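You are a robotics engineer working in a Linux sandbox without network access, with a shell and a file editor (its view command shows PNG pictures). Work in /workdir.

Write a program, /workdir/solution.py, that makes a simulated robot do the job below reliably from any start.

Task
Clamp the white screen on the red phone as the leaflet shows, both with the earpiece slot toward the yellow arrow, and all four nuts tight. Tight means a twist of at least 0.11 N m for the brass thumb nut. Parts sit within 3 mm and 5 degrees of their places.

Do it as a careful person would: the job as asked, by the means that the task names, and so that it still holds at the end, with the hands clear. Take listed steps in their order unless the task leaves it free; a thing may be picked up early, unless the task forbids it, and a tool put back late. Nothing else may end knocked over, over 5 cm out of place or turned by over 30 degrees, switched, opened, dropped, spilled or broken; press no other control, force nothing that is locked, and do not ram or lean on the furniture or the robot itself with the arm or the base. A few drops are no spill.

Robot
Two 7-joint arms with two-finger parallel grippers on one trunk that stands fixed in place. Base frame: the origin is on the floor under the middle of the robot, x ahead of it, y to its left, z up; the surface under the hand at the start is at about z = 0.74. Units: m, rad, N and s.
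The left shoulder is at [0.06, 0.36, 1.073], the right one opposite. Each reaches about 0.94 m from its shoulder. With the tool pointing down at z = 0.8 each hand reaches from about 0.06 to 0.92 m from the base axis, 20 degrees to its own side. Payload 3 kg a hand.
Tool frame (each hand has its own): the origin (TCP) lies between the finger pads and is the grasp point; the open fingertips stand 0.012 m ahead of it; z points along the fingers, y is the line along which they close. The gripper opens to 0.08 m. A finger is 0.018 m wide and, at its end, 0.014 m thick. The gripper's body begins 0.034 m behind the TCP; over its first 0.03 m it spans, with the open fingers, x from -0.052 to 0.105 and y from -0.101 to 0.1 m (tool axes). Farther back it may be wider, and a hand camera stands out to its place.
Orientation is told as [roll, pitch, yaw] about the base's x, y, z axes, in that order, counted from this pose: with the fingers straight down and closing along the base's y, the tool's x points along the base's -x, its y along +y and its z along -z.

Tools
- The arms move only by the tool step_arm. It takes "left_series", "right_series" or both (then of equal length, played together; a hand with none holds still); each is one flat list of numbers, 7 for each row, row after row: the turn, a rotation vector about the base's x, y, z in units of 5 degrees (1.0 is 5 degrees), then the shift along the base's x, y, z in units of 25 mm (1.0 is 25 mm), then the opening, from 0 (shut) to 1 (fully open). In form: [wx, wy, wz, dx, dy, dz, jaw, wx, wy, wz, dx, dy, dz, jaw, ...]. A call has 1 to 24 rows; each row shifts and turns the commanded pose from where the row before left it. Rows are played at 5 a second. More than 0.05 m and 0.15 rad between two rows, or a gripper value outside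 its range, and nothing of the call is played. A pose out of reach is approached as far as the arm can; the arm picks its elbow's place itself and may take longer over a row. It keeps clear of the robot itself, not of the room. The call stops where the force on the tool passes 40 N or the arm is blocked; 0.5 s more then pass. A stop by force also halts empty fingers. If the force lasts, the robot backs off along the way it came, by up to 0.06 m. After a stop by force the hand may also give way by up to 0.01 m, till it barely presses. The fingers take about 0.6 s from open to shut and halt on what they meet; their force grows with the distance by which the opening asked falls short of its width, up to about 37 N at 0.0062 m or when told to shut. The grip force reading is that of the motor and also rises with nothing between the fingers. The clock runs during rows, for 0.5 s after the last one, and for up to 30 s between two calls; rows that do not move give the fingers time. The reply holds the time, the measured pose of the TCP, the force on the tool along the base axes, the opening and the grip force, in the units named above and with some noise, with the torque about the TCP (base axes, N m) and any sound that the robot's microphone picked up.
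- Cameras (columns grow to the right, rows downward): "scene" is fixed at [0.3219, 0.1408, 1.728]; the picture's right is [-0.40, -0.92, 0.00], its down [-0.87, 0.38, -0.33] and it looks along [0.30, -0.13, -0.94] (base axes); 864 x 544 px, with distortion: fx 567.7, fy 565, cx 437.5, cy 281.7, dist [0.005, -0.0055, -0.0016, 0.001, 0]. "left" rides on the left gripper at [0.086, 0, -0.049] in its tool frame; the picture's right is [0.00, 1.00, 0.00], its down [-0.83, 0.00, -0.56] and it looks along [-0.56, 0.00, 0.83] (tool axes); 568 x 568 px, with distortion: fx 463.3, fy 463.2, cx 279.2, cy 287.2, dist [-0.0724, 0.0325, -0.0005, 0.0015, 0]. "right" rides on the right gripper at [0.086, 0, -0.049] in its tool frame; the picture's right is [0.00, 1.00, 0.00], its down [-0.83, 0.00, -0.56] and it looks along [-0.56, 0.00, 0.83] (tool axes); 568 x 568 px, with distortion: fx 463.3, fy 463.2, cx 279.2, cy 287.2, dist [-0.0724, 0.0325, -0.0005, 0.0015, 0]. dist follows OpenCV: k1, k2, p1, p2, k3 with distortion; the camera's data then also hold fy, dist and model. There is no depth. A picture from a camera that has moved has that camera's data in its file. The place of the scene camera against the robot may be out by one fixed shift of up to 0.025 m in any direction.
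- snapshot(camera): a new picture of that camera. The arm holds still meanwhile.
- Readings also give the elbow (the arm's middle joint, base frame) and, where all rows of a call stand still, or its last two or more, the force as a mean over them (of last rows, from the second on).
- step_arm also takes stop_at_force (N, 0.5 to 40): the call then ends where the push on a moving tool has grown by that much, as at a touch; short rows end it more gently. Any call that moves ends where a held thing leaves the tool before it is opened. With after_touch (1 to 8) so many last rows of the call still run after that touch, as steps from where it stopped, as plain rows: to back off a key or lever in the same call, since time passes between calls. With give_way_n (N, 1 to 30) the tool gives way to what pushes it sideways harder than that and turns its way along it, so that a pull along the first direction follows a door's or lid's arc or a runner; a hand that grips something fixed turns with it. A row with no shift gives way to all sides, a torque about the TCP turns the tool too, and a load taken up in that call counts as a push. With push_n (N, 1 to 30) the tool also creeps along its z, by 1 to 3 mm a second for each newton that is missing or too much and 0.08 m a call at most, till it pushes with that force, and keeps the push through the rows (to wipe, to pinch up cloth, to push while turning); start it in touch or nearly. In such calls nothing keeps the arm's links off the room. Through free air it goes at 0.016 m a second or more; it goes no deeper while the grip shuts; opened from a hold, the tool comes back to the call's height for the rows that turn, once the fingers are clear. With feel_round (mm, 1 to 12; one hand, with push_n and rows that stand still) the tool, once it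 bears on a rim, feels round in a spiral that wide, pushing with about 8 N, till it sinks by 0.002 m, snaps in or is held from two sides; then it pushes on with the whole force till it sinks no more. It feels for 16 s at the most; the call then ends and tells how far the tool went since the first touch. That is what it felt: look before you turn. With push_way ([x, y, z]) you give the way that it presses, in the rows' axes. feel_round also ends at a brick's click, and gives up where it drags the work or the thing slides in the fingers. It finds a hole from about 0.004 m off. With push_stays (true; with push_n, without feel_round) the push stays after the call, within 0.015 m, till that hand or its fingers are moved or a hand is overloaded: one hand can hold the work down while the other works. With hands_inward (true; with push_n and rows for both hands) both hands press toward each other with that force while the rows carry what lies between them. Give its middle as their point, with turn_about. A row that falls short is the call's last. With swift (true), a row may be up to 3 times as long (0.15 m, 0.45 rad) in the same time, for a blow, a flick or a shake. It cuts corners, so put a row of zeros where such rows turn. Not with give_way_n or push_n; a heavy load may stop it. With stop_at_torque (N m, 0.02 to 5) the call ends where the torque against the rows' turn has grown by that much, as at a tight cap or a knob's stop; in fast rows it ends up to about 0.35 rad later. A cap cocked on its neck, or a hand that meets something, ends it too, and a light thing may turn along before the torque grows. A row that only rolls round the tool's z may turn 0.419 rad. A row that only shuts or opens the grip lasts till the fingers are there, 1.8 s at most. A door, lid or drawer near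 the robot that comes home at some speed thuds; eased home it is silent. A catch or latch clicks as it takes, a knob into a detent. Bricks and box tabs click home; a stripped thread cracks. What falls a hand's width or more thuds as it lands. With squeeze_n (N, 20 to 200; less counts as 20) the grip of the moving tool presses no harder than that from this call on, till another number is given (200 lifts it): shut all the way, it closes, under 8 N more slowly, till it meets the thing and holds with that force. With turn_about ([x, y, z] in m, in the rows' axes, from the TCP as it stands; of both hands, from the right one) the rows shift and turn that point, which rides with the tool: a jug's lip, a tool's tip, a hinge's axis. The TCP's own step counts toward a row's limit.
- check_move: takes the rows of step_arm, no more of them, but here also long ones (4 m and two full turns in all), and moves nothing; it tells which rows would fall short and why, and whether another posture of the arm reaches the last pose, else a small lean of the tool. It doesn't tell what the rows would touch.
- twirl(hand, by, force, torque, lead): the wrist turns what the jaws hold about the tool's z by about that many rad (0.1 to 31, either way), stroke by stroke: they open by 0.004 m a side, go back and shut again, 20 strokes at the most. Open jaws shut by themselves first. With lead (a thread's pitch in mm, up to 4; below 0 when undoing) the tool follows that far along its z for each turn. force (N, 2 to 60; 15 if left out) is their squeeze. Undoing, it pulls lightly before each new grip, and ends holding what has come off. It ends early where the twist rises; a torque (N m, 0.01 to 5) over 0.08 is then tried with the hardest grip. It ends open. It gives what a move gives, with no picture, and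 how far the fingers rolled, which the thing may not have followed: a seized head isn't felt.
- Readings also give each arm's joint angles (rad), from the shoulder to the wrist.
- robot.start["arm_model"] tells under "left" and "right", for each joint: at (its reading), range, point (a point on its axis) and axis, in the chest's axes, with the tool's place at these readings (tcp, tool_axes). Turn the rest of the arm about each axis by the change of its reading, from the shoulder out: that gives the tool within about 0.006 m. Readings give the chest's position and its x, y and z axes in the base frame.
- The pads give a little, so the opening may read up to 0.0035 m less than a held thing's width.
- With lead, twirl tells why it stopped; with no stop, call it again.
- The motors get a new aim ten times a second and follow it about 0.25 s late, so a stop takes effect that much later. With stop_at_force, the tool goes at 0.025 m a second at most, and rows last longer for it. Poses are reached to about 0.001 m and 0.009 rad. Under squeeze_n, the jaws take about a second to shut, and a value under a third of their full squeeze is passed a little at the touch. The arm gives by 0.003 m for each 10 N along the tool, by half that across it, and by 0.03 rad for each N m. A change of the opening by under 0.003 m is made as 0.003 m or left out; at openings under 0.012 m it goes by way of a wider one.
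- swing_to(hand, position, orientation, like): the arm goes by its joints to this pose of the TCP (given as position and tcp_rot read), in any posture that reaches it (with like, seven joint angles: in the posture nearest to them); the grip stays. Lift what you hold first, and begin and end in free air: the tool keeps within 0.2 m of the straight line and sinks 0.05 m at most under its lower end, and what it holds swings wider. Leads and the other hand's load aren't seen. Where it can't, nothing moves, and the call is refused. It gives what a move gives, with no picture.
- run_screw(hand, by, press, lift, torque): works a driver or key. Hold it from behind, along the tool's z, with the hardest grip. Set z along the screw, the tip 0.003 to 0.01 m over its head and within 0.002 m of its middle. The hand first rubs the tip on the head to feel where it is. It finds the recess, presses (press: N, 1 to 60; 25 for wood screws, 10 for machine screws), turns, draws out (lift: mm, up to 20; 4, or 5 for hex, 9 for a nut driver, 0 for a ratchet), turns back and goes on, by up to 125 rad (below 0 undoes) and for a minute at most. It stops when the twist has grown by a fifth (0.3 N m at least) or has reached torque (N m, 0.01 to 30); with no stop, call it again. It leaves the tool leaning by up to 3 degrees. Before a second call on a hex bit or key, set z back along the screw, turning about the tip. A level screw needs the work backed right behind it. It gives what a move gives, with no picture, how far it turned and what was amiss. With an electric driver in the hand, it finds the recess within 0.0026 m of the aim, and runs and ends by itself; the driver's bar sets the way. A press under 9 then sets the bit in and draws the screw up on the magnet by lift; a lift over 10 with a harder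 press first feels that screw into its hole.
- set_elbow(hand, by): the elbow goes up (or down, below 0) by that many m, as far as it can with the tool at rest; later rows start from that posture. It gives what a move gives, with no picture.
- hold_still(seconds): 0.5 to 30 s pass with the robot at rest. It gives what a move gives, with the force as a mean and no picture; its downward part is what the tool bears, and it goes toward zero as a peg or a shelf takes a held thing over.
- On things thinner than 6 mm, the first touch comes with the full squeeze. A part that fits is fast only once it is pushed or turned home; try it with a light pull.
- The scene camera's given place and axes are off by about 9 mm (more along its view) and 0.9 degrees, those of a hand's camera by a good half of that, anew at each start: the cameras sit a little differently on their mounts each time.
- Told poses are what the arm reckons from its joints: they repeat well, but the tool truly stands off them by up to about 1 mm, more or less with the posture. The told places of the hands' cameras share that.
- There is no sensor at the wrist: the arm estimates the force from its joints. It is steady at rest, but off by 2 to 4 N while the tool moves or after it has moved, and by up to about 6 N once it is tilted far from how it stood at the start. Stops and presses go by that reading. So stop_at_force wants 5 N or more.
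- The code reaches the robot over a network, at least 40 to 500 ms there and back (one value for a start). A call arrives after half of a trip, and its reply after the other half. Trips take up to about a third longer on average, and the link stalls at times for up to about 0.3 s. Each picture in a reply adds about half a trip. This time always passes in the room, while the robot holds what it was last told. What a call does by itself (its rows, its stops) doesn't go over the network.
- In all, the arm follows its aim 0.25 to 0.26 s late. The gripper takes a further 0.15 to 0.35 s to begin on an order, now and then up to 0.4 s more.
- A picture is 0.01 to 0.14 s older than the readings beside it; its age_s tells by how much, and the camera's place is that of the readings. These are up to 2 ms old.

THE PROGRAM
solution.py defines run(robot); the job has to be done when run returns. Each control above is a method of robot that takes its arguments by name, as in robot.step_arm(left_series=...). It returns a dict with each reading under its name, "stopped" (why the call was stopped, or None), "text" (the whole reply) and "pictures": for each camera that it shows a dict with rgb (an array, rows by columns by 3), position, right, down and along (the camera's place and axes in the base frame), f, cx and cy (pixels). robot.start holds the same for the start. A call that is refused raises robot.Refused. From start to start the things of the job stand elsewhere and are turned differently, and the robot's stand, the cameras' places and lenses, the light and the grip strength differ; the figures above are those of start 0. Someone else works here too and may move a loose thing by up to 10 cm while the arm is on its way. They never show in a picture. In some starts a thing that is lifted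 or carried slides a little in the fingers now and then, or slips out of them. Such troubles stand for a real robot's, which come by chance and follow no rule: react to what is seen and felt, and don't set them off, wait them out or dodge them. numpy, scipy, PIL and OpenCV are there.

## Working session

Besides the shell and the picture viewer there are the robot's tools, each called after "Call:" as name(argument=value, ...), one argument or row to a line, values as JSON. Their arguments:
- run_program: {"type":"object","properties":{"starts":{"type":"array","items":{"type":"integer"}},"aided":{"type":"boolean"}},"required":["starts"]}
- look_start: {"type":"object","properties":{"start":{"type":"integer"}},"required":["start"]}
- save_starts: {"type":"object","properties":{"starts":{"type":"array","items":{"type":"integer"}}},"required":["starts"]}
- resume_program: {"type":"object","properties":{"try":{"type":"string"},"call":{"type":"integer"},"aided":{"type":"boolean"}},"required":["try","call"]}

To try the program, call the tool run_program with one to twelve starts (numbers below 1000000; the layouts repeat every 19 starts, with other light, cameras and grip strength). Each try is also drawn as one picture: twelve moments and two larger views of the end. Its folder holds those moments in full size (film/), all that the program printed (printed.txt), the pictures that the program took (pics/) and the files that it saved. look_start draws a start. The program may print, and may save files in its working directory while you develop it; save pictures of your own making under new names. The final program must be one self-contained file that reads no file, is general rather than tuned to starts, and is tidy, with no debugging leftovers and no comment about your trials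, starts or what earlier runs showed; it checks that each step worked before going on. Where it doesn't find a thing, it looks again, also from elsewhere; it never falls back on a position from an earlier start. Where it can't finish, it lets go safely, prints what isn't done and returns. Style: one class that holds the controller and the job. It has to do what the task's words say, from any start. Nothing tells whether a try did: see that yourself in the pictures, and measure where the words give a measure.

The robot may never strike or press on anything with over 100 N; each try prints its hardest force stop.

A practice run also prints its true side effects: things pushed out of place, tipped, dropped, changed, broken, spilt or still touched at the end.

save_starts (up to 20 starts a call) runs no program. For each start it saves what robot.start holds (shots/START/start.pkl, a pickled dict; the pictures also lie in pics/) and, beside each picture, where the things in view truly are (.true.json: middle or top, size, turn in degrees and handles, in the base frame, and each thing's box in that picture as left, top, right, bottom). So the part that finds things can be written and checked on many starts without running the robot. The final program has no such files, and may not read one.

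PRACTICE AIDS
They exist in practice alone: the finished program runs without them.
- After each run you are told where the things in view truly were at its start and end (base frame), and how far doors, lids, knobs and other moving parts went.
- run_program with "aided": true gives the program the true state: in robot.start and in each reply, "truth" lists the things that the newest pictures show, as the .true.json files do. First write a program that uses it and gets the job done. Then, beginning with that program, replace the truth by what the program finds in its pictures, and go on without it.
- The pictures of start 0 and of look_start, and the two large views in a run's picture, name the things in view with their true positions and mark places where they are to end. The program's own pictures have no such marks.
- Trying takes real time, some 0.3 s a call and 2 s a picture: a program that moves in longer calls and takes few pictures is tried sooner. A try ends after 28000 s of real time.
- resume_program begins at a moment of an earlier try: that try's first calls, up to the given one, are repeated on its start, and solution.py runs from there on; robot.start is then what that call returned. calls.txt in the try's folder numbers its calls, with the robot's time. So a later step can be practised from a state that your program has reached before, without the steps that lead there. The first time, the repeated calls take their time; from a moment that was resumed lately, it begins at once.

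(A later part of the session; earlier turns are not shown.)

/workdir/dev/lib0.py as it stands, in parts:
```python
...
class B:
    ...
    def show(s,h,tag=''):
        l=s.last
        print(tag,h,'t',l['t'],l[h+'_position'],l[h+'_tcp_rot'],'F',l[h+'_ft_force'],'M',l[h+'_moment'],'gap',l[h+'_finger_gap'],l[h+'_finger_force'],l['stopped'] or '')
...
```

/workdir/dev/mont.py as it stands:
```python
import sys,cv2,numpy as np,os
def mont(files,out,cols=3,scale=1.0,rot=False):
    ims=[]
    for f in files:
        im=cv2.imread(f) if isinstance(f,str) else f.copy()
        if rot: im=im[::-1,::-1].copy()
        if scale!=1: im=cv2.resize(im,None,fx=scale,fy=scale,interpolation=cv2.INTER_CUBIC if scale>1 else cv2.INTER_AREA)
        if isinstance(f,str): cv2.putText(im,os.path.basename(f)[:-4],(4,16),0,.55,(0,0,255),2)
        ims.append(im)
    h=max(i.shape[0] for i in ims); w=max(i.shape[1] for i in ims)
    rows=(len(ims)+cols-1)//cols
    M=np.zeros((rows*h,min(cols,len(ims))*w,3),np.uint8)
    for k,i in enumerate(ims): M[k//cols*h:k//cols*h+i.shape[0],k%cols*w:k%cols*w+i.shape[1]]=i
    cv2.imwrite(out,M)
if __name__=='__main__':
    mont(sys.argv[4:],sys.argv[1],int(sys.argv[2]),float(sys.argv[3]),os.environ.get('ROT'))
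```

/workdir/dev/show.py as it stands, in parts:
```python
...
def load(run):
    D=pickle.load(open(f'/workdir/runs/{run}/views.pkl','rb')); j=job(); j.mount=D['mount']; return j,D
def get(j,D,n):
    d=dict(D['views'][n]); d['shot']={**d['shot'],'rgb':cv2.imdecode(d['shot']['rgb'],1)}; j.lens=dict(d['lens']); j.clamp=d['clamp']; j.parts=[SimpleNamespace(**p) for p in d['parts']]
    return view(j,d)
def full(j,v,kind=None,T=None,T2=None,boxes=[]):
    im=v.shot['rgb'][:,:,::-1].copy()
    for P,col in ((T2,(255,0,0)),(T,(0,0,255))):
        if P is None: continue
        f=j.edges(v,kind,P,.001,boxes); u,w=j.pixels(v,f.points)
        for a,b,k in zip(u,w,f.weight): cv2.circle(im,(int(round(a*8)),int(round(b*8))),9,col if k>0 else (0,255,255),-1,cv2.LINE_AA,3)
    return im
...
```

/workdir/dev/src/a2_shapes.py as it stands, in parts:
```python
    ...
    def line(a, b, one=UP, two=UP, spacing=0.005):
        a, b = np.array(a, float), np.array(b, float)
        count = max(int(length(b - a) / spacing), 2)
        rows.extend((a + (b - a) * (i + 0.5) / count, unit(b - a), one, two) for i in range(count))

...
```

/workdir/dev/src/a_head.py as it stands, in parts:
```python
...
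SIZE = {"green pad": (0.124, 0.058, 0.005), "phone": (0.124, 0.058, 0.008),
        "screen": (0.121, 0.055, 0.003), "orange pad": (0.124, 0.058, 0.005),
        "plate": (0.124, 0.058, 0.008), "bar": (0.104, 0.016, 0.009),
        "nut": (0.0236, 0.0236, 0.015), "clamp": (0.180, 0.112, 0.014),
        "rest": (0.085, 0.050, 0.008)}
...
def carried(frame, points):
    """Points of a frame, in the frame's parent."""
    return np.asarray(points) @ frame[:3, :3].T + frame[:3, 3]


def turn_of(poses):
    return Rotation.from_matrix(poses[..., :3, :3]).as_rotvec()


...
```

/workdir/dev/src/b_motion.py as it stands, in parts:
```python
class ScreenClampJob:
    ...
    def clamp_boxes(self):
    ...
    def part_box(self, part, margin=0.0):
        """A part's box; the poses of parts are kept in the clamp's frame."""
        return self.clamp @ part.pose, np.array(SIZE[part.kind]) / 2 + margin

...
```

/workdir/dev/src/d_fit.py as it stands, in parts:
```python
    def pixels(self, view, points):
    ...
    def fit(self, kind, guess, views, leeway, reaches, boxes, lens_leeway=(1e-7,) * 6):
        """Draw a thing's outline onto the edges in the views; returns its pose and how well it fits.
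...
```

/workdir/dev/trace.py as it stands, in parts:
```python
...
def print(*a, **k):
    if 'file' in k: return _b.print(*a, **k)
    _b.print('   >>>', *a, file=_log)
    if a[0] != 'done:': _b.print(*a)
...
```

```bash
cd /workdir; python3 - <<'E'
import json,glob
f=sorted(glob.glob('shots/2/pics/*scene*.true.json'))[0]
d=json.load(open(f))
print(type(d), d.keys() if isinstance(d,dict) else '')
t=d if isinstance(d,list) else d.get('things',d)
for x in t: print(json.dumps(x)[:330])
E
cat dev/truth.py | head -40; cat dev/show.py; cat dev/build.py; ls dev
```

```text
<class 'dict'> dict_keys(['time_s', 'things'])
{"name": "green rubber pad", "centre": [0.659, 0.255, 0.756], "size": [0.124, 0.058, 0.005], "yaw": -90.0, "tilt": 0, "foot_top_z": [0.754, 0.759], "box": [311, 164, 379, 200]}
{"name": "red phone body", "centre": [0.559, -0.155, 0.758], "size": [0.124, 0.058, 0.008], "yaw": -90.0, "tilt": 0, "foot_top_z": [0.754, 0.762], "box": [505, 261, 538, 299]}
{"name": "white phone screen", "centre": [0.559, 0.255, 0.756], "size": [0.121, 0.055, 0.003], "yaw": -90.0, "tilt": 0, "foot_top_z": [0.754, 0.757], "box": [298, 208, 363, 248]}
{"name": "orange rubber pad", "centre": [0.659, -0.155, 0.756], "size": [0.124, 0.058, 0.005], "yaw": -90.0, "tilt": 0, "foot_top_z": [0.754, 0.759], "box": [518, 210, 583, 248]}
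{"name": "aluminium pressure plate", "centre": [0.759, 0.255, 0.758], "size": [0.124, 0.058, 0.008], "yaw": -90.0, "tilt": 0, "foot_top_z": [0.754, 0.762], "box": [327, 105, 393, 151]}
{"name": "black clamp bar", "centre": [0.684, -0.274, 0.75], "size": [0.016, 0.104, 0.009], "yaw": -90.0, "tilt": 0, "foot_top_z": [0.746, 0.755]}
{"name": "black clamp bar", "centre": [0.489, -0.224, 0.748], "size": [0.016, 0.104, 0.009], "yaw": 12.0, "tilt": 13, "foot_top_z": [0.74, 0.757], "box": [538, 324, 554, 334]}
{"name": "brass thumb nut", "centre": [0.773, 0.093, 0.753], "size": [0.024, 0.024, 0.015], "yaw": 6.0, "tilt": 0, "foot_top_z": [0.746, 0.761], "box": [436, 136, 448, 150]}
{"name": "brass thumb nut", "centre": [0.486, 0.042, 0.75], "size": [0.024, 0.024, 0.015], "yaw": 80.0, "tilt": 41, "foot_top_z": [0.734, 0.766], "box": [422, 288, 435, 302]}
{"name": "brass thumb nut", "centre": [0.556, 0.087, 0.753], "size": [0.024, 0.024, 0.015], "yaw": -108.0, "tilt": 0, "foot_top_z": [0.746, 0.761], "box": [408, 245, 422, 258]}
{"name": "brass thumb nut", "centre": [0.79, -0.236, 0.754], "size": [0.024, 0.024, 0.015], "yaw": -140.0, "tilt": 0, "foot_top_z": [0.746, 0.761], "box": [605, 173, 616, 183]}
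{"name": "blue screen clamp", "centre": [0.669, 0.05, 0.777], "size": [0.18, 0.112, 0.062], "yaw": -90.0, "tilt": 0, "foot_top_z": [0.746, 0.808], "box": [397, 160, 503, 241]}
{"name": "grey work board", "centre": [0.759, 0.05, 0.747], "size": [0.68, 0.52, 0.014], "yaw": -90.0, "tilt": 0, "foot_top_z": [0.74, 0.754], "box": [282, -2, 663, 319]}
{"name": "leaflet", "centre": [0.918, 0.05, 0.879], "size": [0.42, 0.193, 0.265], "yaw": -90.0, "tilt": 0, "foot_top_z": [0.746, 1.011], "box": [366, -2, 648, 155]}
{"name": "black barrel plug", "centre": [0.458, -0.454, 0.745], "size": [0.011, 0.011, 0.042], "yaw": -90.0, "tilt": 90, "foot_top_z": [0.74, 0.751], "box": [679, 368, 688, 391]}
import json,os,re
CL={**{k:(.669,0) for k in (0,4,7,10,11)},**{k:(.669,.05) for k in (2,6,9,13,14,15,16,17)},3:(.669,.1),8:(.669,-.05),12:(.669,-.05),5:(.719,0),1:(.769,.15),18:(.769,.1)}
NAMES={'green rubber pad':'green pad','red phone body':'phone','white phone screen':'screen','orange rubber pad':'orange pad','aluminium pressure plate':'plate','black clamp bar':'bar','brass thumb nut':'nut'}
def layout(s):
    s%=19; T={}
    for ss in [x for x in list(range(23))+[37,39,1001,1002] if x%19==s]:
        for c in ('scene','left','right'):
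            for t in json.load(open(f'/workdir/shots/{ss}/pics/000_{c}.true.json'))['things']:
                if t['name'] in NAMES: T[(t['name'],tuple(round(x,2) for x in t['centre'][:2]))]=dict(t,kind=NAMES[t['name']])
    return CL[s],list(T.values())
def start_number(): return int(re.search(r'start(\d+)',os.getcwd()).group(1))
if __name__=='__main__': print([len(layout(s)[1]) for s in range(19)])
exec(open('/workdir/dev/off.py').read())
def load(run):
    D=pickle.load(open(f'/workdir/runs/{run}/views.pkl','rb')); j=job(); j.mount=D['mount']; return j,D
def get(j,D,n):
    d=dict(D['views'][n]); d['shot']={**d['shot'],'rgb':cv2.imdecode(d['shot']['rgb'],1)}; j.lens=dict(d['lens']); j.clamp=d['clamp']; j.parts=[SimpleNamespace(**p) for p in d['parts']]
    return view(j,d)
def full(j,v,kind=None,T=None,T2=None,boxes=[]):
    im=v.shot['rgb'][:,:,::-1].copy()
    for P,col in ((T2,(255,0,0)),(T,(0,0,255))):
        if P is None: continue
        f=j.edges(v,kind,P,.001,boxes); u,w=j.pixels(v,f.points)
        for a,b,k in zip(u,w,f.weight): cv2.circle(im,(int(round(a*8)),int(round(b*8))),9,col if k>0 else (0,255,255),-1,cv2.LINE_AA,3)
    return im
if __name__=='__main__':
    j,D=load(sys.argv[1]); ims=[]
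    for n in map(int,sys.argv[2:]):
        v=get(j,D,n); F=[f for f in D['fits'] if f['number']==n]; f=max(F,key=lambda f:f['sup']) if F else None
        im=full(j,v,f['kind'],f['place']) if f else full(j,v)
        cv2.putText(im,f"{n} {f['who']+' %.2f'%f['sup'] if f else ''}",(5,20),0,.7,(255,255,0),2); ims.append(im)
    mont(ims,'/workdir/dev/m1.png',min(len(ims),3),1 if len(ims)<4 else .8)
import sys,os
d='/workdir/dev/src/'
s=''.join(open(d+f).read() for f in sorted(os.listdir(d),key=lambda f:f.replace('_','0')) if f.endswith('.py'))
if 'plain' not in sys.argv: s+=open('/workdir/dev/trace.py').read()
compile(s,'solution.py','exec'); open('/workdir/solution.py','w').write(s); print(len(s.splitlines()),'lines')
__pycache__
a.png
b.png
build.py
cal0.npy
collect.py
ed.py
fit0.py
lib0.py
m0.png
m1.png
m2.png
m3.png
m4.png
mont.py
off.py
show.py
src
t1.py
t10.py
t2.py
t3.py
t4.py
t5.py
t6.py
t7.py
t8.py
t9.py
trace.py
truth.py
```

View /workdir/runs/014_start18/film.png

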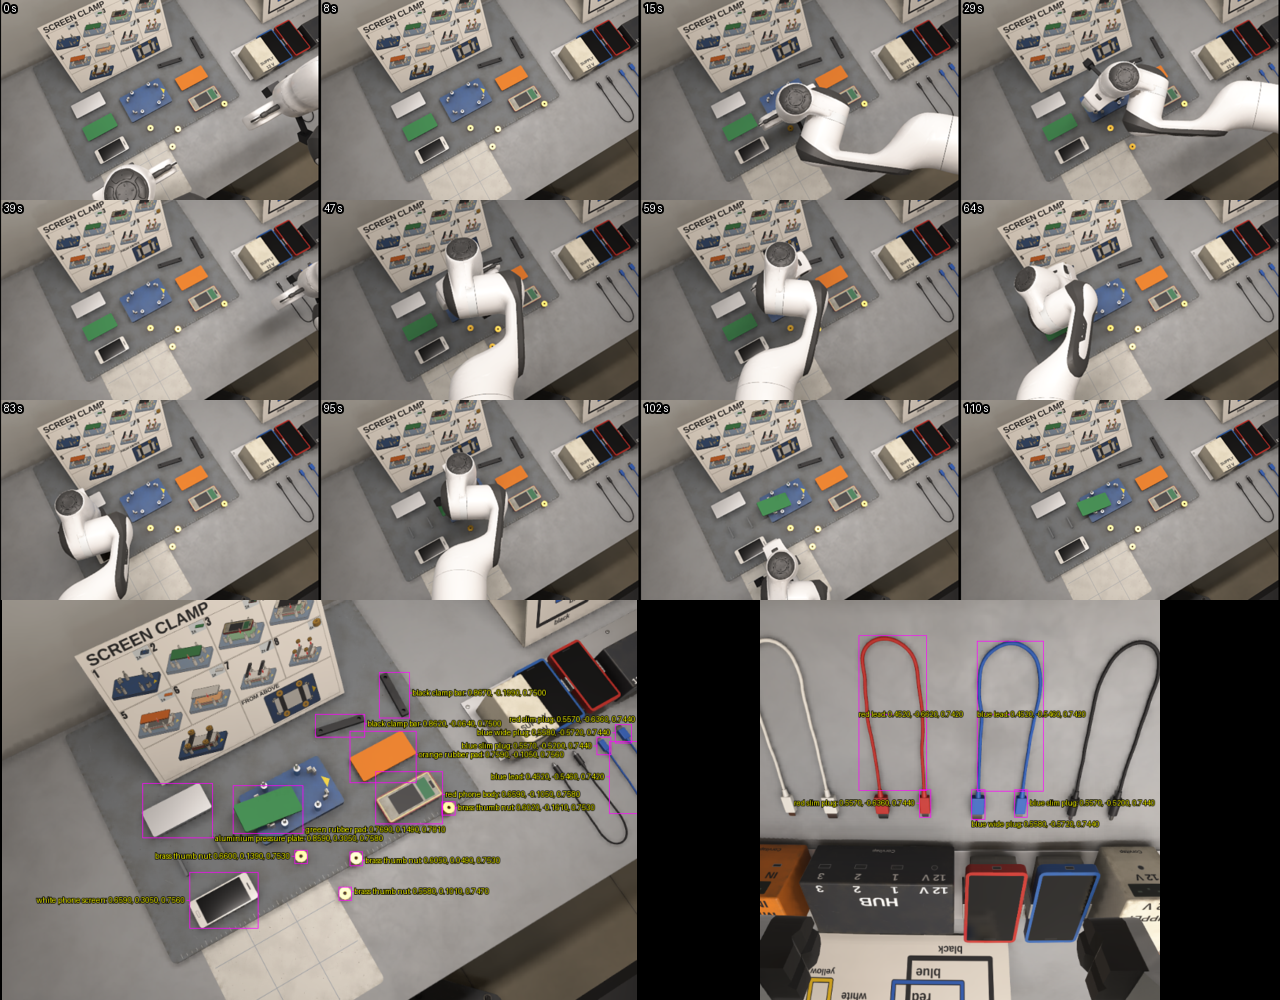

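```bash
cd /workdir; cat dev/off.py; cat > dev/t11.py <<'E'
exec(open('/workdir/dev/show.py').read().split("if __name__")[0])
j,D=load('014_start4'); ims=[]
for n in (21,22,34,35):
    v=get(j,D,n)
    xs,ys=np.arange(-.30,-.11,.0004),np.arange(.06,-.16,-.0004)
    g=np.stack([*np.meshgrid(xs,ys),np.full((len(ys),len(xs)),.008)],-1)
    u,w=j.pixels(v,carried(j.clamp,g))
    im=cv2.remap(v.shot['rgb'][:,:,::-1].copy(),u,w,1)
    im=np.clip(im*1.5,0,255).astype('u1')
    for x in np.arange(-.29,-.11,.01): cv2.line(im,(int((x+.3)/.0004),0),(int((x+.3)/.0004),8),(0,0,255))
    ims.append(im)
mont(ims,'/workdir/dev/m1.png',4,.8)
E
python3 dev/t11.py
```

```text
import pickle,sys,os,time
sys.path.insert(0,'/workdir/dev')
from mont import mont
import truth
def source():
    d='/workdir/dev/src/'
    return ''.join(open(d+f).read() for f in sorted(os.listdir(d),key=lambda f:f.replace('_','0')) if f.endswith('.py'))
exec(compile(source(),'job','exec'))
np.set_printoptions(precision=4,suppress=True,linewidth=170)
class Fake:
    def __init__(s): s.start=pickle.load(open('/workdir/shots/0/start.pkl','rb'))
    def snapshot(s,camera): return {'pictures':{camera:s.shot}}
def job():
    j=ScreenClampJob(Fake()); j.outlines={k:outline(k) for k in SIZE}; return j
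def view(j,d):
    j.robot.shot=d['shot']; j.state=dict(j.state); j.state[d['camera']+'_finger_gap']=d.get('gap',.08); return j.picture(d['camera'])
def draw(j,v,kind,T,boxes=[],half=None,im=None,col=(0,0,255),size=300):
    f=j.edges(v,kind,T,.001,boxes); u,w=j.pixels(v,f.points[f.weight>0])
    im=v.shot['rgb'][:,:,::-1].copy()
    cu,cw=(u.min()+u.max())/2,(w.min()+w.max())/2; half=half or max(np.ptp(u),np.ptp(w))/2+15
    s=size/2/half; M=np.array([[s,0,size/2-s*cu],[0,s,size/2-s*cw]])
    im=cv2.warpAffine(im,M,(size,size),flags=cv2.INTER_CUBIC)
    for a,b in zip(u,w): cv2.circle(im,(int(round((s*a+M[0,2])*8)),int(round((s*b+M[1,2])*8))),8,col,-1,cv2.LINE_AA,3)
    return im
def ortho(j,v,T,hx,hy,z,res):
    X,Y=np.meshgrid(np.arange(-hx,hx,res),np.arange(hy,-hy,-res))
    u,w=j.pixels(v,carried(T,np.stack([X,Y,0*X+z],-1)))
    return cv2.remap(v.shot['rgb'],u,w,cv2.INTER_CUBIC)[:,:,::-1].copy()
```

View /workdir/dev/m1.png

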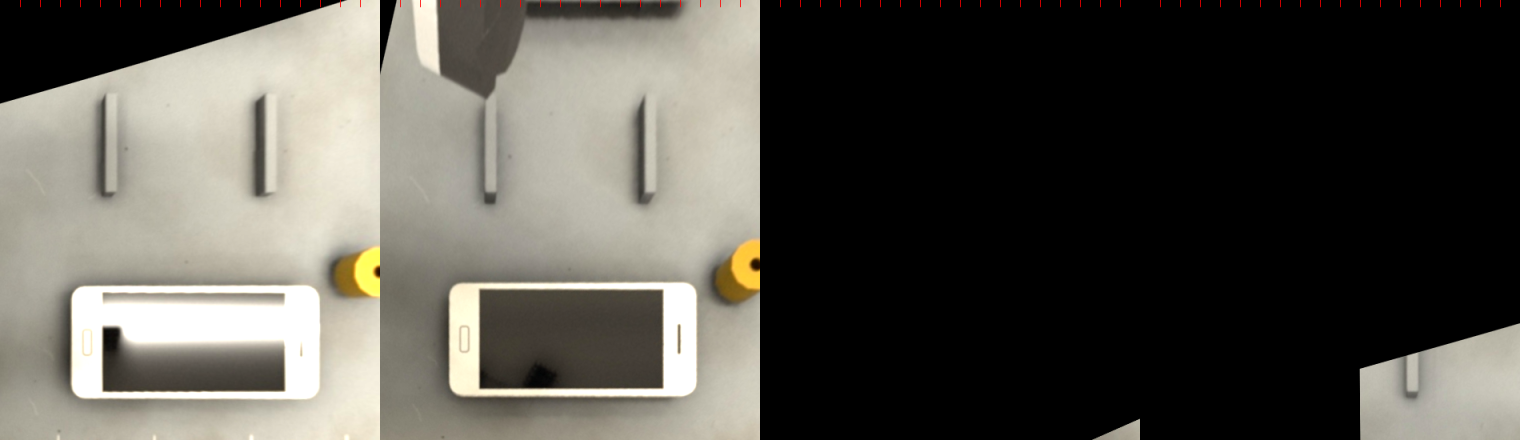

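```bash
cd /workdir; awk '/======== orange pad 0/,/======== nut 0/' runs/014_start4/trace.txt | grep -v "set_gap\|fit check_hold" | cut -c1-200 | sed 's/  */ /g; s/F\[.*\]//'
```

```text
 182.6 install ======== orange pad 0
 197.3 locate -> orange pad [204.9, -11.0, 11.2] yaw179.8 sup 0.73 pics [26, 27]
 197.3 carry_out orange pad right cost -0.22 take [204.9, -11.0, 20.5] yaw-0.2 gap 0.072 skew 0.00 goal [0.0, 0.0, 32.5] yaw180.0 seat 0
 201.1 fit pick orange pad moved [ 0.4 -0.1 -0.1] [0. 0.2 0.2] sup 0.65 pic 28
 205.1 lower -> -1.5 right tool [203.8, -10.5, 19.0] yaw0.0 gap 0.072  
 213.0 pick -> right tool [204.7, -10.9, 32.7] yaw0.0 gap 0.057  yaw-180.0 
 215.6 check_hold -> [0.3, 0.0, 10.6] yaw-180.0 
 219.2 lower -> -0.1 right tool [-0.4, 0.0, 43.0] yaw0.0 gap 0.057  
 219.2 let_go [-0.0, 0.1, 32.4] yaw180.0 
 223.6 fit seated orange pad moved [-0.1 -0.4 0.2] [0. 0.1 0. ] sup 0.69 pic 30
 223.6 seated -> True orange pad
 >>> done: fitting the orange pad
 223.6 install ======== plate 0
 238.6 locate -> plate [-205.4, 89.3, 13.0] yaw-179.9 sup 0.78 pics [31, 32]
 238.6 carry_out plate left cost 0.68 take [-247.4, 89.2, 22.3] yaw-179.9 z[0.17, 0.0, -0.99] gap 0.072 skew 0.00 goal [-75.0, -230.0, -2.0] yaw180.0 seat None
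 242.8 fit pick plate moved [0.4 0.1 0.2] [ 0. -0. -0.2] sup 0.73 pic 33
 246.8 lower -> 0.1 left tool [-247.0, 88.0, 22.5] yaw179.9 z[0.17, 0.0, -0.98] gap 0.0715  
 254.2 pick -> left tool [-248.2, 89.4, 34.5] yaw179.9 z[0.17, -0.0, -0.99] gap 0.0578 
 257.8 check_hold -> [-40.0, -0.0, 17.3] yaw-0.0 z[-0.16, -0.0, -0.99]
 261.5 lower -> 0.1 left tool [-117.1, -229.0, 8.6] yaw179.9 z[0.17, -0.0, -0.99] gap 0.0578  
 261.5 let_go [-74.8, -229.1, -1.7] yaw180.0 
 271.8 locate -> plate [-74.4, -229.1, -1.1] yaw180.0 sup 0.58 pics [35, 36]
 271.8 carry_out plate left cost -0.41 take [-74.4, -229.1, 7.0] yaw180.0 gap 0.072 skew 0.00 goal [0.0, 0.0, 39.0] yaw180.0 seat 0
 276.7 fit pick plate moved [-1.2 -0.5 -0.3] [ 0. -0.3 -0. ] sup 0.53 pic 37
 281.3 lower -> -0.5 left tool [-72.8, -228.1, 6.5] yaw179.7 gap 0.0717  TOUCH
 289.3 pick -> left tool [-72.9, -229.3, 18.5] yaw-179.9 gap 0.0578  yaw-0.1 
 292.3 check_hold -> [1.8, 0.0, 8.3] yaw-0.1 
 297.9 lower -> -0.3 left tool [2.0, 0.1, 47.0] yaw179.8 gap 0.0578  
 297.9 let_go [0.2, 0.1, 38.7] yaw179.8 
 301.9 fit seated plate moved [-0.2 -0.2 -0.7] [ 0. -0.1 -0.4] sup 0.72 pic 39
 301.9 seated -> True plate
 >>> done: fitting the plate
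 301.9 install ======== bar 0
 318.7 locate -> bar [310.5, 140.9, 4.0] yaw-144.0 z[0.01, -0.02, 1.0] sup 0.66 pics [40, 41]
 318.7 carry_out bar right cost 0.29 take [310.5, 140.9, 16.0] yaw36.0 gap 0.030 skew 0.00 goal [-36.0, 0.0, 47.5] yaw-90.0 seat 0
 326.6 fit pick bar moved [ 0.3 0.3 -0.1] [-0. 0.2 -0. ] sup 0.55 pic 42
 330.7 lower -> 0.2 right tool [309.9, 140.8, 16.2] yaw35.9 gap 0.0297  
 338.2 pick -> right tool [310.5, 140.0, 27.9] yaw35.8 gap 0.015  yaw180.0 
 342.6 check_hold -> [-0.1, 0.0, 12.3] yaw180.0 
 347.0 lower -> 17.3 right tool [-36.1, -0.1, 77.2] yaw90.1 gap 0.015  TOUCH
 348.0 check_hold -> [-0.2, 0.0, 12.4] yaw180.0 
 356.1 lower -> 17.7 right tool [-34.6, 0.7, 77.7] yaw89.9 gap 0.015  TOUCH
 357.0 check_hold -> [-0.3, 0.0, 12.4] yaw180.0 
 362.8 lower -> 17.4 right tool [-37.0, 0.2, 77.4] yaw89.9 gap 0.015  TOUCH
 363.8 check_hold -> [-0.2, 0.0, 12.4] yaw180.0 
 368.3 lower -> 17.7 right tool [-35.7, 0.7, 77.6] yaw90.0 gap 0.015  TOUCH
 369.3 check_hold -> [-0.2, 0.0, 12.4] yaw180.0 
 377.4 lower -> 16.7 right tool [-34.4, -0.4, 76.6] yaw90.0 gap 0.015  TOUCH
 378.3 check_hold -> [-0.2, 0.0, 12.3] yaw180.0 
 386.5 lower -> 17.8 right tool [-37.1, 0.4, 77.6] yaw90.0 gap 0.015  TOUCH
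 387.5 check_hold -> [-0.2, 0.0, 12.4] yaw180.0 
 392.0 lower -> 17.6 right tool [-35.5, 0.8, 77.5] yaw90.0 gap 0.015  TOUCH
 393.1 check_hold -> [-0.2, 0.0, 12.3] yaw180.0 
 401.2 lower -> 16.9 right tool [-36.2, -0.3, 76.8] yaw90.1 gap 0.015  TOUCH
 402.2 check_hold -> [-0.2, 0.0, 12.3] yaw180.0 
 402.2 carry_out RAISED RuntimeError('the bar does not go into its seat') right tool [-37.0, 0.9, 88.8] yaw89.6 gap 0.015  
 >>> the bar does not go into its seat
 402.2 recover right tool [-37.0, 0.9, 88.8] yaw89.6 gap 0.015  
 407.6 check_hold -> [-0.6, 0.0, 12.7] yaw180.0 
 411.2 lower -> -0.3 right tool [250.9, 90.7, 16.9] yaw0.2 gap 0.015  
 411.2 let_go [250.3, 90.8, 4.2] yaw-179.8 
 423.3 locate -> bar [251.8, 91.4, 4.3] yaw-179.9 z[-0.01, -0.03, 1.0] sup 0.65 pics [53, 54]
 423.3 carry_out bar right cost 0.45 take [251.8, 91.4, 16.0] yaw0.1 gap 0.030 skew 0.00 goal [-36.0, 0.0, 47.5] yaw90.0 seat 0
 430.5 fit pick bar moved [ 0.3 0.2 -0.2] [-0. 0.1 0.1] sup 0.62 pic 55
 434.5 lower -> 0.4 right tool [251.4, 91.5, 16.4] yaw0.1 gap 0.0305  
 439.4 pick -> right tool [251.6, 91.0, 27.5] yaw0.1 gap 0.015  yaw179.9 
 444.2 check_hold -> [-0.8, 0.0, 12.3] yaw179.9 
 450.2 lower -> 4.2 right tool [-36.9, 0.1, 64.0] yaw-90.2 gap 0.015  TOUCH
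 451.3 check_hold -> [-0.6, 0.0, 12.4] yaw179.9 
 460.8 lower -> 3.7 right tool [-36.6, -0.3, 63.7] yaw-90.2 gap 0.015  TOUCH
 461.8 check_hold -> [-0.8, 0.0, 12.4] yaw179.9 z[0.03, -0.0, -1.0]
 471.3 lower -> -1.8 right tool [-35.2, -0.3, 58.2] yaw-90.2 z[0.0, -0.03, -1.0] gap 0.015  
 471.3 let_go [-35.2, 0.1, 45.7] yaw90.0 
 475.4 fit seated bar moved [-0.6 -0.7 -1.1] [ 0. -0. 0.1] sup 0.62 pic 59
 475.4 seated -> True bar
 >>> done: fitting the bar no. 1
 475.4 install ======== bar 1
 483.1 locate -> bar [74.4, 112.1, 4.2] yaw167.6 sup 0.66 pics [60, 61]
 483.1 make_room bar
 483.1 slide [-0.0189 -0.088 -0. ]
 496.1 lower -> 0.6 right tool [104.2, 105.8, 21.6] yaw-102.2 gap 0.0045  TOUCH
 501.7 slide -> right tool [189.5, 87.5, 89.6] yaw-102.2 gap 0.0045  
 508.3 locate -> bar [158.4, 93.1, 3.9] yaw167.8 sup 0.67 pics [62, 63]
 508.3 carry_out bar right cost 1.88 take [191.6, 85.9, 14.8] yaw-38.6 z[-0.13, 0.11, -0.99] gap 0.041 skew 0.46 goal [175.0, 50.0, 4.5] yaw180.0 seat None
 514.3 fit pick bar moved [ 0.1 0.4 -0.3] [-0. 0. -0.] sup 0.63 pic 64
 518.5 lower -> -1.0 right tool [190.2, 85.6, 13.9] yaw-38.8 z[-0.13, 0.1, -0.99] gap 0.0408  
 526.0 pick -> right tool [190.9, 85.3, 25.9] yaw-38.7 z[-0.13, 0.1, -0.99] gap 0.0152 
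 529.0 check_hold -> [-32.2, 0.0, 14.9] yaw179.9 z[-0.17, 0.0, -0.99]
 532.6 lower -> 0.4 right tool [209.4, 50.1, 14.2] yaw-0.3 z[-0.17, -0.0, -0.99] gap 0.0152  
 532.6 let_go [175.0, 50.3, 5.0] yaw179.9 
 544.2 locate -> bar [177.1, 51.2, 4.5] yaw179.4 z[-0.01, -0.05, 1.0] sup 0.65 pics [66, 67]
 544.2 carry_out bar right cost 0.18 take [177.1, 51.2, 16.0] yaw-0.6 gap 0.030 skew 0.00 goal [36.0, 0.0, 47.5] yaw90.0 seat 1
 552.8 fit pick bar moved [ 0.3 0.2 -0.2] [-0. 0.1 0.1] sup 0.62 pic 68
 556.8 lower -> 0.3 right tool [177.5, 51.4, 16.3] yaw-0.5 gap 0.0295  
 563.0 pick -> right tool [177.3, 51.2, 27.5] yaw-0.5 gap 0.015  yaw-180.0 
 567.0 check_hold -> [-1.0, 0.0, 12.1] yaw-180.0 z[0.02, -0.01, -1.0]
 574.1 lower -> -0.8 right tool [35.7, -0.4, 58.8] yaw-89.9 z[0.01, -0.02, -1.0] gap 0.015  
 574.1 let_go [35.8, 0.3, 46.7] yaw90.0 
 578.3 fit seated bar moved [-0.9 0.1 -1.5] [-0. -0. 0.3] sup 0.63 pic 70
 578.3 seated -> True bar
 >>> done: fitting the bar no. 2
 578.3 install ======== nut 0
```

```bash
cd /workdir; cat > dev/t12.py <<'E'
exec(open('/workdir/dev/show.py').read().split("if __name__")[0])
run=sys.argv[1]
j,D=load(run); ims=[]
for n in map(int,sys.argv[2:]):
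    v=get(j,D,n); F=[f for f in D['fits'] if f['number']==n and f['who']=='check_hold']
    if not F: continue
    f=max(F,key=lambda f:f['sup'])
    held=[p for p in j.parts if p.kind==f['kind'] and p.seat is None and p.hold is not None]
    boxes=[(f['place'],np.array(SIZE[f['kind']])/2+.002)]+[j.part_box(p,.001) for p in j.parts if p.seat is not None]+j.clamp_boxes()[1:][2::4]+j.clamp_boxes()[1:][3::4]
    C,s=j.fit('clamp',j.clamp,[v],(1e-5,1e-5,.005,.003,.003,1e-5),(.003,.002,.001,.0006),boxes)
    d=np.linalg.inv(j.clamp)@C; L=np.linalg.inv(C)@f['place']
    print(n,f['kind'],'clamp moved',d[:3,3]*1000,np.degrees(turn_of(d)[2]).round(2),'sup %.2f'%s,'part in clamp',L[:3,3]*1000,np.degrees(np.arctan2(L[1,0],L[0,0])).round(2))
    im=full(j,v,'clamp',C,None,boxes); ims.append(im)
mont(ims[:6],'/workdir/dev/m1.png',3,.8)
E
python3 dev/t12.py 014_start4 $(seq 14 75);  python3 dev/t12.py 013_start0 $(seq 14 60); python3 dev/t12.py 014_start4 16 29 38 43 56 69 > /dev/null
```

```text
14 green pad clamp moved [-0.      0.1747  0.0001] -0.0 sup 0.27 part in clamp [-0.3059  0.4389 76.6026] 179.99
19 phone clamp moved [ 0.     -0.06    0.0001] 0.0 sup 0.28 part in clamp [ 0.3443  0.2948 77.1817] 0.23
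24 screen clamp moved [-0.      0.3252  0.0001] 0.01 sup 0.29 part in clamp [ 0.8168 -0.1288 75.6705] -0.33
29 orange pad clamp moved [-0.     -0.0077 -0.    ] 0.0 sup 0.27 part in clamp [ 0.347   0.8541 76.5444] -179.9
34 plate clamp moved [0. 0. 0.] 0.0 sup 0.00 part in clamp [ -73.9875 -229.4993   37.8369] 179.96
38 plate clamp moved [-0.      0.4376  0.0001] -0.0 sup 0.28 part in clamp [-0.8951  0.2968 78.4308] -179.94
43 bar clamp moved [-0.1037  0.0207  0.    ] 0.04 sup 0.44 part in clamp [-36.2437   0.8704  77.5672] -90.37
44 bar clamp moved [-0.1533 -0.0472 -0.    ] 0.02 sup 0.44 part in clamp [-36.2193   0.7151  76.3118] -90.33
45 bar clamp moved [-0.1964 -0.1196 -0.    ] -0.02 sup 0.44 part in clamp [-35.9041  -0.4472  76.0425] -89.92
46 bar clamp moved [-0.2469  0.3159  0.0001] -0.02 sup 0.46 part in clamp [-36.6945   0.5648  76.4015] -89.93
47 bar clamp moved [-0.1273  0.0935 -0.0001] 0.02 sup 0.43 part in clamp [-36.4319   0.4696  76.1234] -89.97
48 bar clamp moved [-0.2492 -0.2421  0.0002] 0.04 sup 0.43 part in clamp [-35.115    2.1373  76.6038] -90.0
49 bar clamp moved [-0.1347  0.0771 -0.0001] 0.01 sup 0.43 part in clamp [-37.9315   0.3689  75.8488] -89.99
50 bar clamp moved [-0.091   0.06   -0.0001] 0.01 sup 0.44 part in clamp [-35.3387  -0.2969  76.1555] -90.35
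51 bar clamp moved [-0.1413  0.0363  0.    ] -0.0 sup 0.44 part in clamp [-37.3507   1.4563  76.3688] -90.33
52 bar clamp moved [0. 0. 0.] -0.0 sup 0.00 part in clamp [250.1983  91.3118  44.3703] -179.72
56 bar clamp moved [0.0428 0.2059 0.0003] -0.05 sup 0.52 part in clamp [-36.3336  -0.2235  77.3625] 90.22
57 bar clamp moved [0.3812 0.0338 0.    ] 0.01 sup 0.51 part in clamp [-35.7086  -1.4694  76.2756] 89.93
58 bar clamp moved [ 0.1646  0.1161 -0.    ] 0.04 sup 0.51 part in clamp [-37.0704   0.2142  76.7034] 90.41
65 bar clamp moved [-0.4752 -1.2506 -0.    ] -0.01 sup 0.64 part in clamp [175.0799  51.0913  45.2406] 179.77
69 bar clamp moved [ 0.1912 -0.1571 -0.    ] -0.04 sup 0.46 part in clamp [36.0713  0.8869 77.6462] 90.26
74 nut clamp moved [-1.0975 -0.491  -0.    ] -0.04 sup 0.54 part in clamp [  77.3715 -109.4674   47.6304] 59.69
14 green pad clamp moved [-0.     -0.2281  0.0001] 0.0 sup 0.22 part in clamp [-0.4073 -0.0617 76.3291] -179.94
19 phone clamp moved [-0.     -0.0609  0.0001] 0.0 sup 0.21 part in clamp [ 0.7922 -0.0653 77.9542] 0.08
24 screen clamp moved [-0.     -0.1945  0.0001] 0.01 sup 0.22 part in clamp [ 0.7311 -0.694  75.4096] 0.14
29 orange pad clamp moved [0.     0.0595 0.0001] 0.01 sup 0.25 part in clamp [-0.023   1.3984 76.9729] -179.91
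34 plate clamp moved [0. 0. 0.] -0.0 sup 0.00 part in clamp [ -73.9864 -230.7394   38.0236] -179.94
38 plate clamp moved [ 0.     -0.1661  0.0001] -0.0 sup 0.21 part in clamp [-1.1619  0.0769 75.8289] -179.88
43 bar clamp moved [ 0.2652 -0.1174  0.0001] 0.02 sup 0.57 part in clamp [-37.4101   1.8866  78.0039] 90.2
48 bar clamp moved [ 0.1528 -0.2087  0.    ] 0.01 sup 0.50 part in clamp [35.9155  1.8641 79.3163] 89.76
53 nut clamp moved [-0.129  0.253 -0.   ] 0.04 sup 0.55 part in clamp [-35.6109 -42.2605  82.2941] -150.04
58 nut clamp moved [ 0.5063 -0.3475 -0.    ] 0.08 sup 0.45 part in clamp [35.581  42.2132 81.8225] -90.01
```

View /workdir/dev/m1.png

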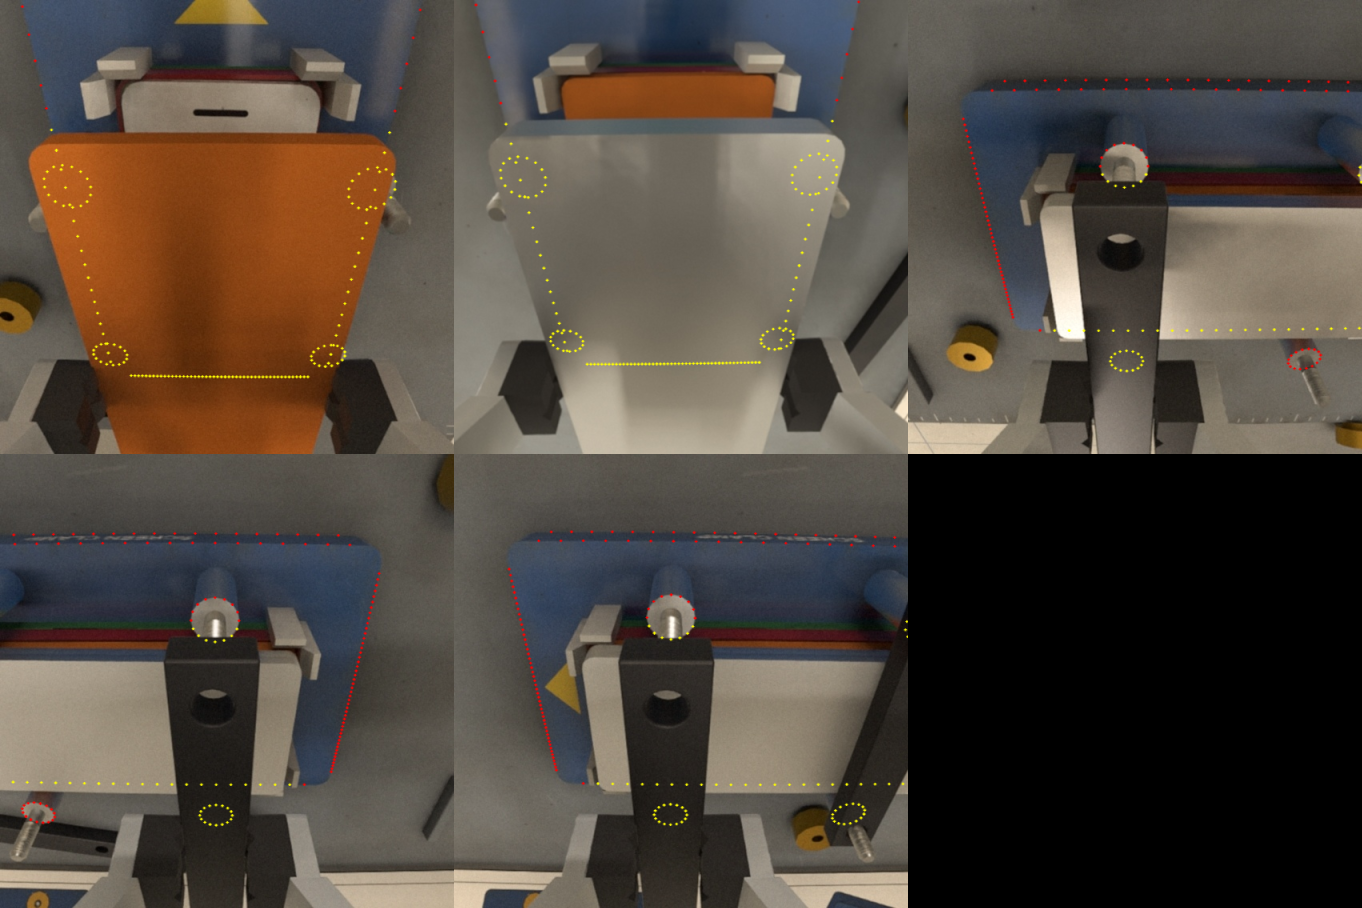

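```bash
cd /workdir; cat > dev/t13.py <<'E'
exec(open('/workdir/dev/show.py').read().split("if __name__")[0])
for run in sys.argv[1:]:
  j,D=load(run); last=None
  for n in range(len(D['views'])):
    F=[f for f in D['fits'] if f['number']==n and f['who']=='check_hold']
    if not F: continue
    if last==n-1: last=n; continue
    last=n
    v=get(j,D,n); kind=F[0]['kind']; G=F[0]['guess']; hold=np.linalg.inv(v.tool)@G
    if abs(hold[2,2])<.9: continue
    out=f"{run[4:]:8s}{n:3d} {v.camera[0]} {kind:10s}"
    for lee in ([(0.004, 0.08, 0.004), (0.004, 0.0007, 0.002)],[(0.002, 0.003, 0.002), (0.004, 0.0007, 0.00005)],[(0.002, 0.08, 0.002), (0.004, 0.0007, 0.00005)]):
        leeway=np.abs(np.array(lee)@hold[:3,:3]).ravel()
        P,s=j.fit(kind,G,[v],leeway,(.003,.002,.001,.0006),[])
        c=np.linalg.inv(v.tool)@P; d=(c[:3,3]-hold[:3,3])*1000; r=np.degrees(turn_of(c@np.linalg.inv(hold)))
        out+=f" | {d[0]:5.1f}{d[1]:5.1f}{d[2]:5.1f} p{r[1]:5.1f} s{s:.2f}"
    print(out)
E
python3 dev/t13.py 013_start0 014_start4 014_start13 014_start2 014_start8
```

```text
start0   14 l green pad  |   1.1 -0.7 -0.1 p  0.1 s0.59 |   1.0 -0.7 -0.0 p  0.1 s0.59 |   1.1 -0.7 -0.0 p  0.3 s0.59
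start0   19 l phone      |  -0.1 -0.7  0.4 p -0.1 s0.58 |   0.0 -0.7  0.0 p -0.1 s0.56 |  -0.2 -0.8  0.0 p -0.6 s0.57
start0   24 l screen     |   0.6 -0.7 -0.9 p -0.5 s0.66 |   0.4 -0.5 -0.0 p  0.0 s0.58 |   0.8 -0.7 -0.0 p  0.8 s0.61
start0   29 r orange pad |  -0.7 -0.2 -1.0 p -0.7 s0.62 |  -0.8  0.0 -0.0 p -0.0 s0.56 |  -0.7 -0.1 -0.0 p  0.3 s0.56
start0   34 l plate      |   0.2  0.1 -1.6 p -1.3 s0.54 |   0.1 -0.5  0.1 p -0.0 s0.54 |  -0.2 -0.5 -0.1 p -0.3 s0.55
start0   38 l plate      |  -2.7 -0.5  2.2 p -2.6 s0.41 |  -0.6 -0.1  0.0 p  0.0 s0.23 |  -2.7 -0.2  0.1 p -5.0 s0.33
start0   43 r bar        |  -2.1  0.2  0.4 p -1.0 s0.66 |  -1.5  0.2  0.0 p -0.1 s0.62 |  -1.8  0.2  0.0 p -0.8 s0.65
start0   48 r bar        |  -1.0  0.1 -0.5 p -1.0 s0.66 |  -0.8  0.1 -0.0 p -0.1 s0.58 |  -1.5  0.2 -0.0 p -1.3 s0.65
start0   53 r nut        |  -0.0  0.1 -0.2 p  0.5 s0.61 |  -0.3  0.2 -0.0 p  0.0 s0.61 |  -0.3  0.2 -0.0 p  0.3 s0.61
start0   58 r nut        |  -0.5  0.2  0.0 p  0.7 s0.66 |  -0.5  0.1 -0.0 p  0.0 s0.66 |  -0.5  0.1 -0.0 p  0.8 s0.66
start0   63 r nut        |   0.1  0.1 -0.1 p  0.3 s0.62 |  -0.1  0.2 -0.0 p  0.0 s0.62 |  -0.1  0.2 -0.0 p  0.2 s0.62
start0   68 r nut        |   0.0  0.1 -0.3 p  0.2 s0.64 |  -0.4  0.1 -0.0 p  0.0 s0.64 |  -0.3  0.1 -0.0 p  0.1 s0.65
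start4   14 l green pad  |   1.1  0.2 -0.3 p  0.1 s0.59 |   1.0  0.2 -0.0 p  0.0 s0.57 |   1.1  0.2 -0.0 p  0.3 s0.58
start4   19 l phone      |  -0.1  0.3  0.9 p  0.3 s0.65 |   0.9  0.3  0.1 p  0.0 s0.53 |   0.6  0.4  0.1 p -0.5 s0.50
start4   24 l screen     |   0.1  0.3 -0.5 p -0.1 s0.73 |  -0.1  0.3 -0.0 p -0.1 s0.66 |  -0.3  0.2 -0.0 p -0.5 s0.65
start4   29 r orange pad |   0.2  0.1 -0.1 p -0.1 s0.65 |   0.2  0.1 -0.0 p -0.0 s0.66 |   0.2  0.1 -0.0 p -0.0 s0.66
start4   34 l plate      |  -0.3  0.4 -0.4 p -0.3 s0.48 |  -0.1  0.4 -0.3 p -0.0 s0.48 |  -0.3  0.4 -0.3 p -0.2 s0.48
start4   38 l plate      |   1.8  0.3 -0.4 p  0.1 s0.58 |   1.7  0.2 -0.0 p  0.0 s0.56 |   1.8  0.3 -0.0 p  0.4 s0.56
start4   43 r bar        |  -0.5  0.2  0.4 p -0.0 s0.65 |  -0.3  0.2  0.0 p -0.0 s0.64 |  -0.4  0.2  0.0 p -0.4 s0.65
start4   56 r bar        |  -0.7  0.2  0.6 p -0.8 s0.63 |   0.1  0.2  0.0 p -0.0 s0.59 |  -0.6  0.2  0.0 p -1.4 s0.62
start4   65 r bar        |  -0.4  0.2 -0.2 p  0.0 s0.63 |  -0.5  0.3 -0.1 p  0.0 s0.62 |  -0.4  0.3 -0.0 p  0.1 s0.62
start4   69 r bar        |  -0.8  0.1  0.3 p -1.1 s0.62 |  -0.1  0.1  0.0 p -0.1 s0.60 |  -0.8  0.1 -0.0 p -1.4 s0.62
start4   78 r nut        |  -0.4  0.2 -0.1 p -0.1 s0.63 |  -0.5  0.2  0.0 p -0.0 s0.62 |  -0.5  0.2  0.0 p -0.2 s0.63
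start4   83 r nut        |  -0.2  0.2  0.2 p  0.3 s0.68 |   0.0  0.2  0.0 p  0.0 s0.67 |   0.1  0.2  0.0 p  0.4 s0.67
start4   88 r nut        |  -1.6  0.2  1.1 p -0.4 s0.64 |   0.2  0.2  0.0 p  0.0 s0.60 |   0.3  0.2  0.0 p  0.6 s0.60
start4   93 l nut        |  -2.4  0.2  0.1 p  0.0 s0.66 |  -2.2  0.2  0.0 p  0.0 s0.66 |  -2.2  0.2  0.0 p  0.2 s0.66
start13  14 l green pad  |  -0.7 -0.5 -0.1 p -0.0 s0.52 |  -0.8 -0.5 -0.0 p  0.0 s0.52 |  -0.7 -0.5 -0.0 p  0.1 s0.52
start13  19 l phone      |   0.4 -0.6  0.2 p  0.6 s0.65 |   0.4 -0.6  0.0 p  0.2 s0.62 |   0.6 -0.6  0.0 p  0.7 s0.63
start13  25 l screen     |   0.8 -0.6 -0.7 p -0.3 s0.73 |   0.7 -0.5 -0.0 p -0.0 s0.70 |   0.6 -0.5 -0.0 p -0.1 s0.70
start13  30 l orange pad |   0.8 -0.6 -0.1 p  0.3 s0.69 |   0.6 -0.6 -0.0 p  0.0 s0.67 |   0.8 -0.6 -0.0 p  0.4 s0.68
start13  35 l plate      |  -0.3 -0.8 -0.7 p -0.7 s0.60 |   0.1 -0.7 -0.3 p -0.0 s0.58 |  -0.3 -0.7 -0.6 p -0.5 s0.60
start13  39 l plate      |   0.6 -0.5 -0.0 p  0.1 s0.63 |   0.5 -0.5 -0.0 p  0.0 s0.63 |   0.6 -0.5  0.0 p  0.1 s0.63
start13  48 r bar        |  -1.0  0.6  0.3 p -0.8 s0.66 |  -0.4  0.6  0.0 p -0.0 s0.65 |  -1.0  0.6  0.0 p -1.1 s0.65
start13  89 r bar        |  -0.7  0.6  0.9 p -0.3 s0.67 |   0.0  0.5  0.0 p  0.0 s0.64 |   0.1  0.5  0.0 p  0.1 s0.64
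start13  94 r nut        |   0.3  0.5 -0.5 p  0.6 s0.61 |  -0.5  0.4 -0.0 p  0.0 s0.61 |  -0.5  0.4 -0.0 p  0.1 s0.61
start13  99 r nut        |  -0.8  0.7  0.1 p  0.1 s0.69 |  -0.7  0.7 -0.0 p  0.0 s0.68 |  -0.7  0.7 -0.0 p  0.1 s0.68
start13 104 l nut        |  -0.2 -0.6  0.1 p  0.9 s0.66 |  -0.2 -0.5  0.0 p  0.0 s0.65 |  -0.1 -0.6  0.0 p  1.0 s0.66
start13 109 l nut        |  -0.1 -0.5 -0.1 p  0.2 s0.68 |  -0.2 -0.5 -0.0 p  0.0 s0.69 |  -0.2 -0.5 -0.0 p  0.2 s0.68
start2   14 l green pad  |  -1.1  0.7 -0.5 p -0.2 s0.63 |  -1.2  0.6 -0.0 p  0.0 s0.61 |  -1.1  0.7 -0.0 p  0.3 s0.61
start2   19 l phone      |  -0.6  0.5  0.2 p  0.4 s0.65 |  -0.7  0.6  0.0 p  0.1 s0.64 |  -0.5  0.6  0.0 p  0.4 s0.65
start2   24 l screen     |   1.3  0.6 -0.6 p  0.1 s0.71 |   1.2  0.6 -0.5 p  0.0 s0.71 |   1.3  0.6 -0.5 p  0.2 s0.71
start8   14 l green pad  |   1.2 -0.5  0.2 p -0.0 s0.60 |   1.3 -0.5  0.0 p -0.0 s0.59 |   1.2 -0.5  0.0 p -0.2 s0.59
start8   19 l phone      |   0.4 -0.6  0.6 p  0.4 s0.65 |   0.7 -0.5  0.1 p -0.1 s0.62 |   0.8 -0.5  0.1 p -0.2 s0.62
```

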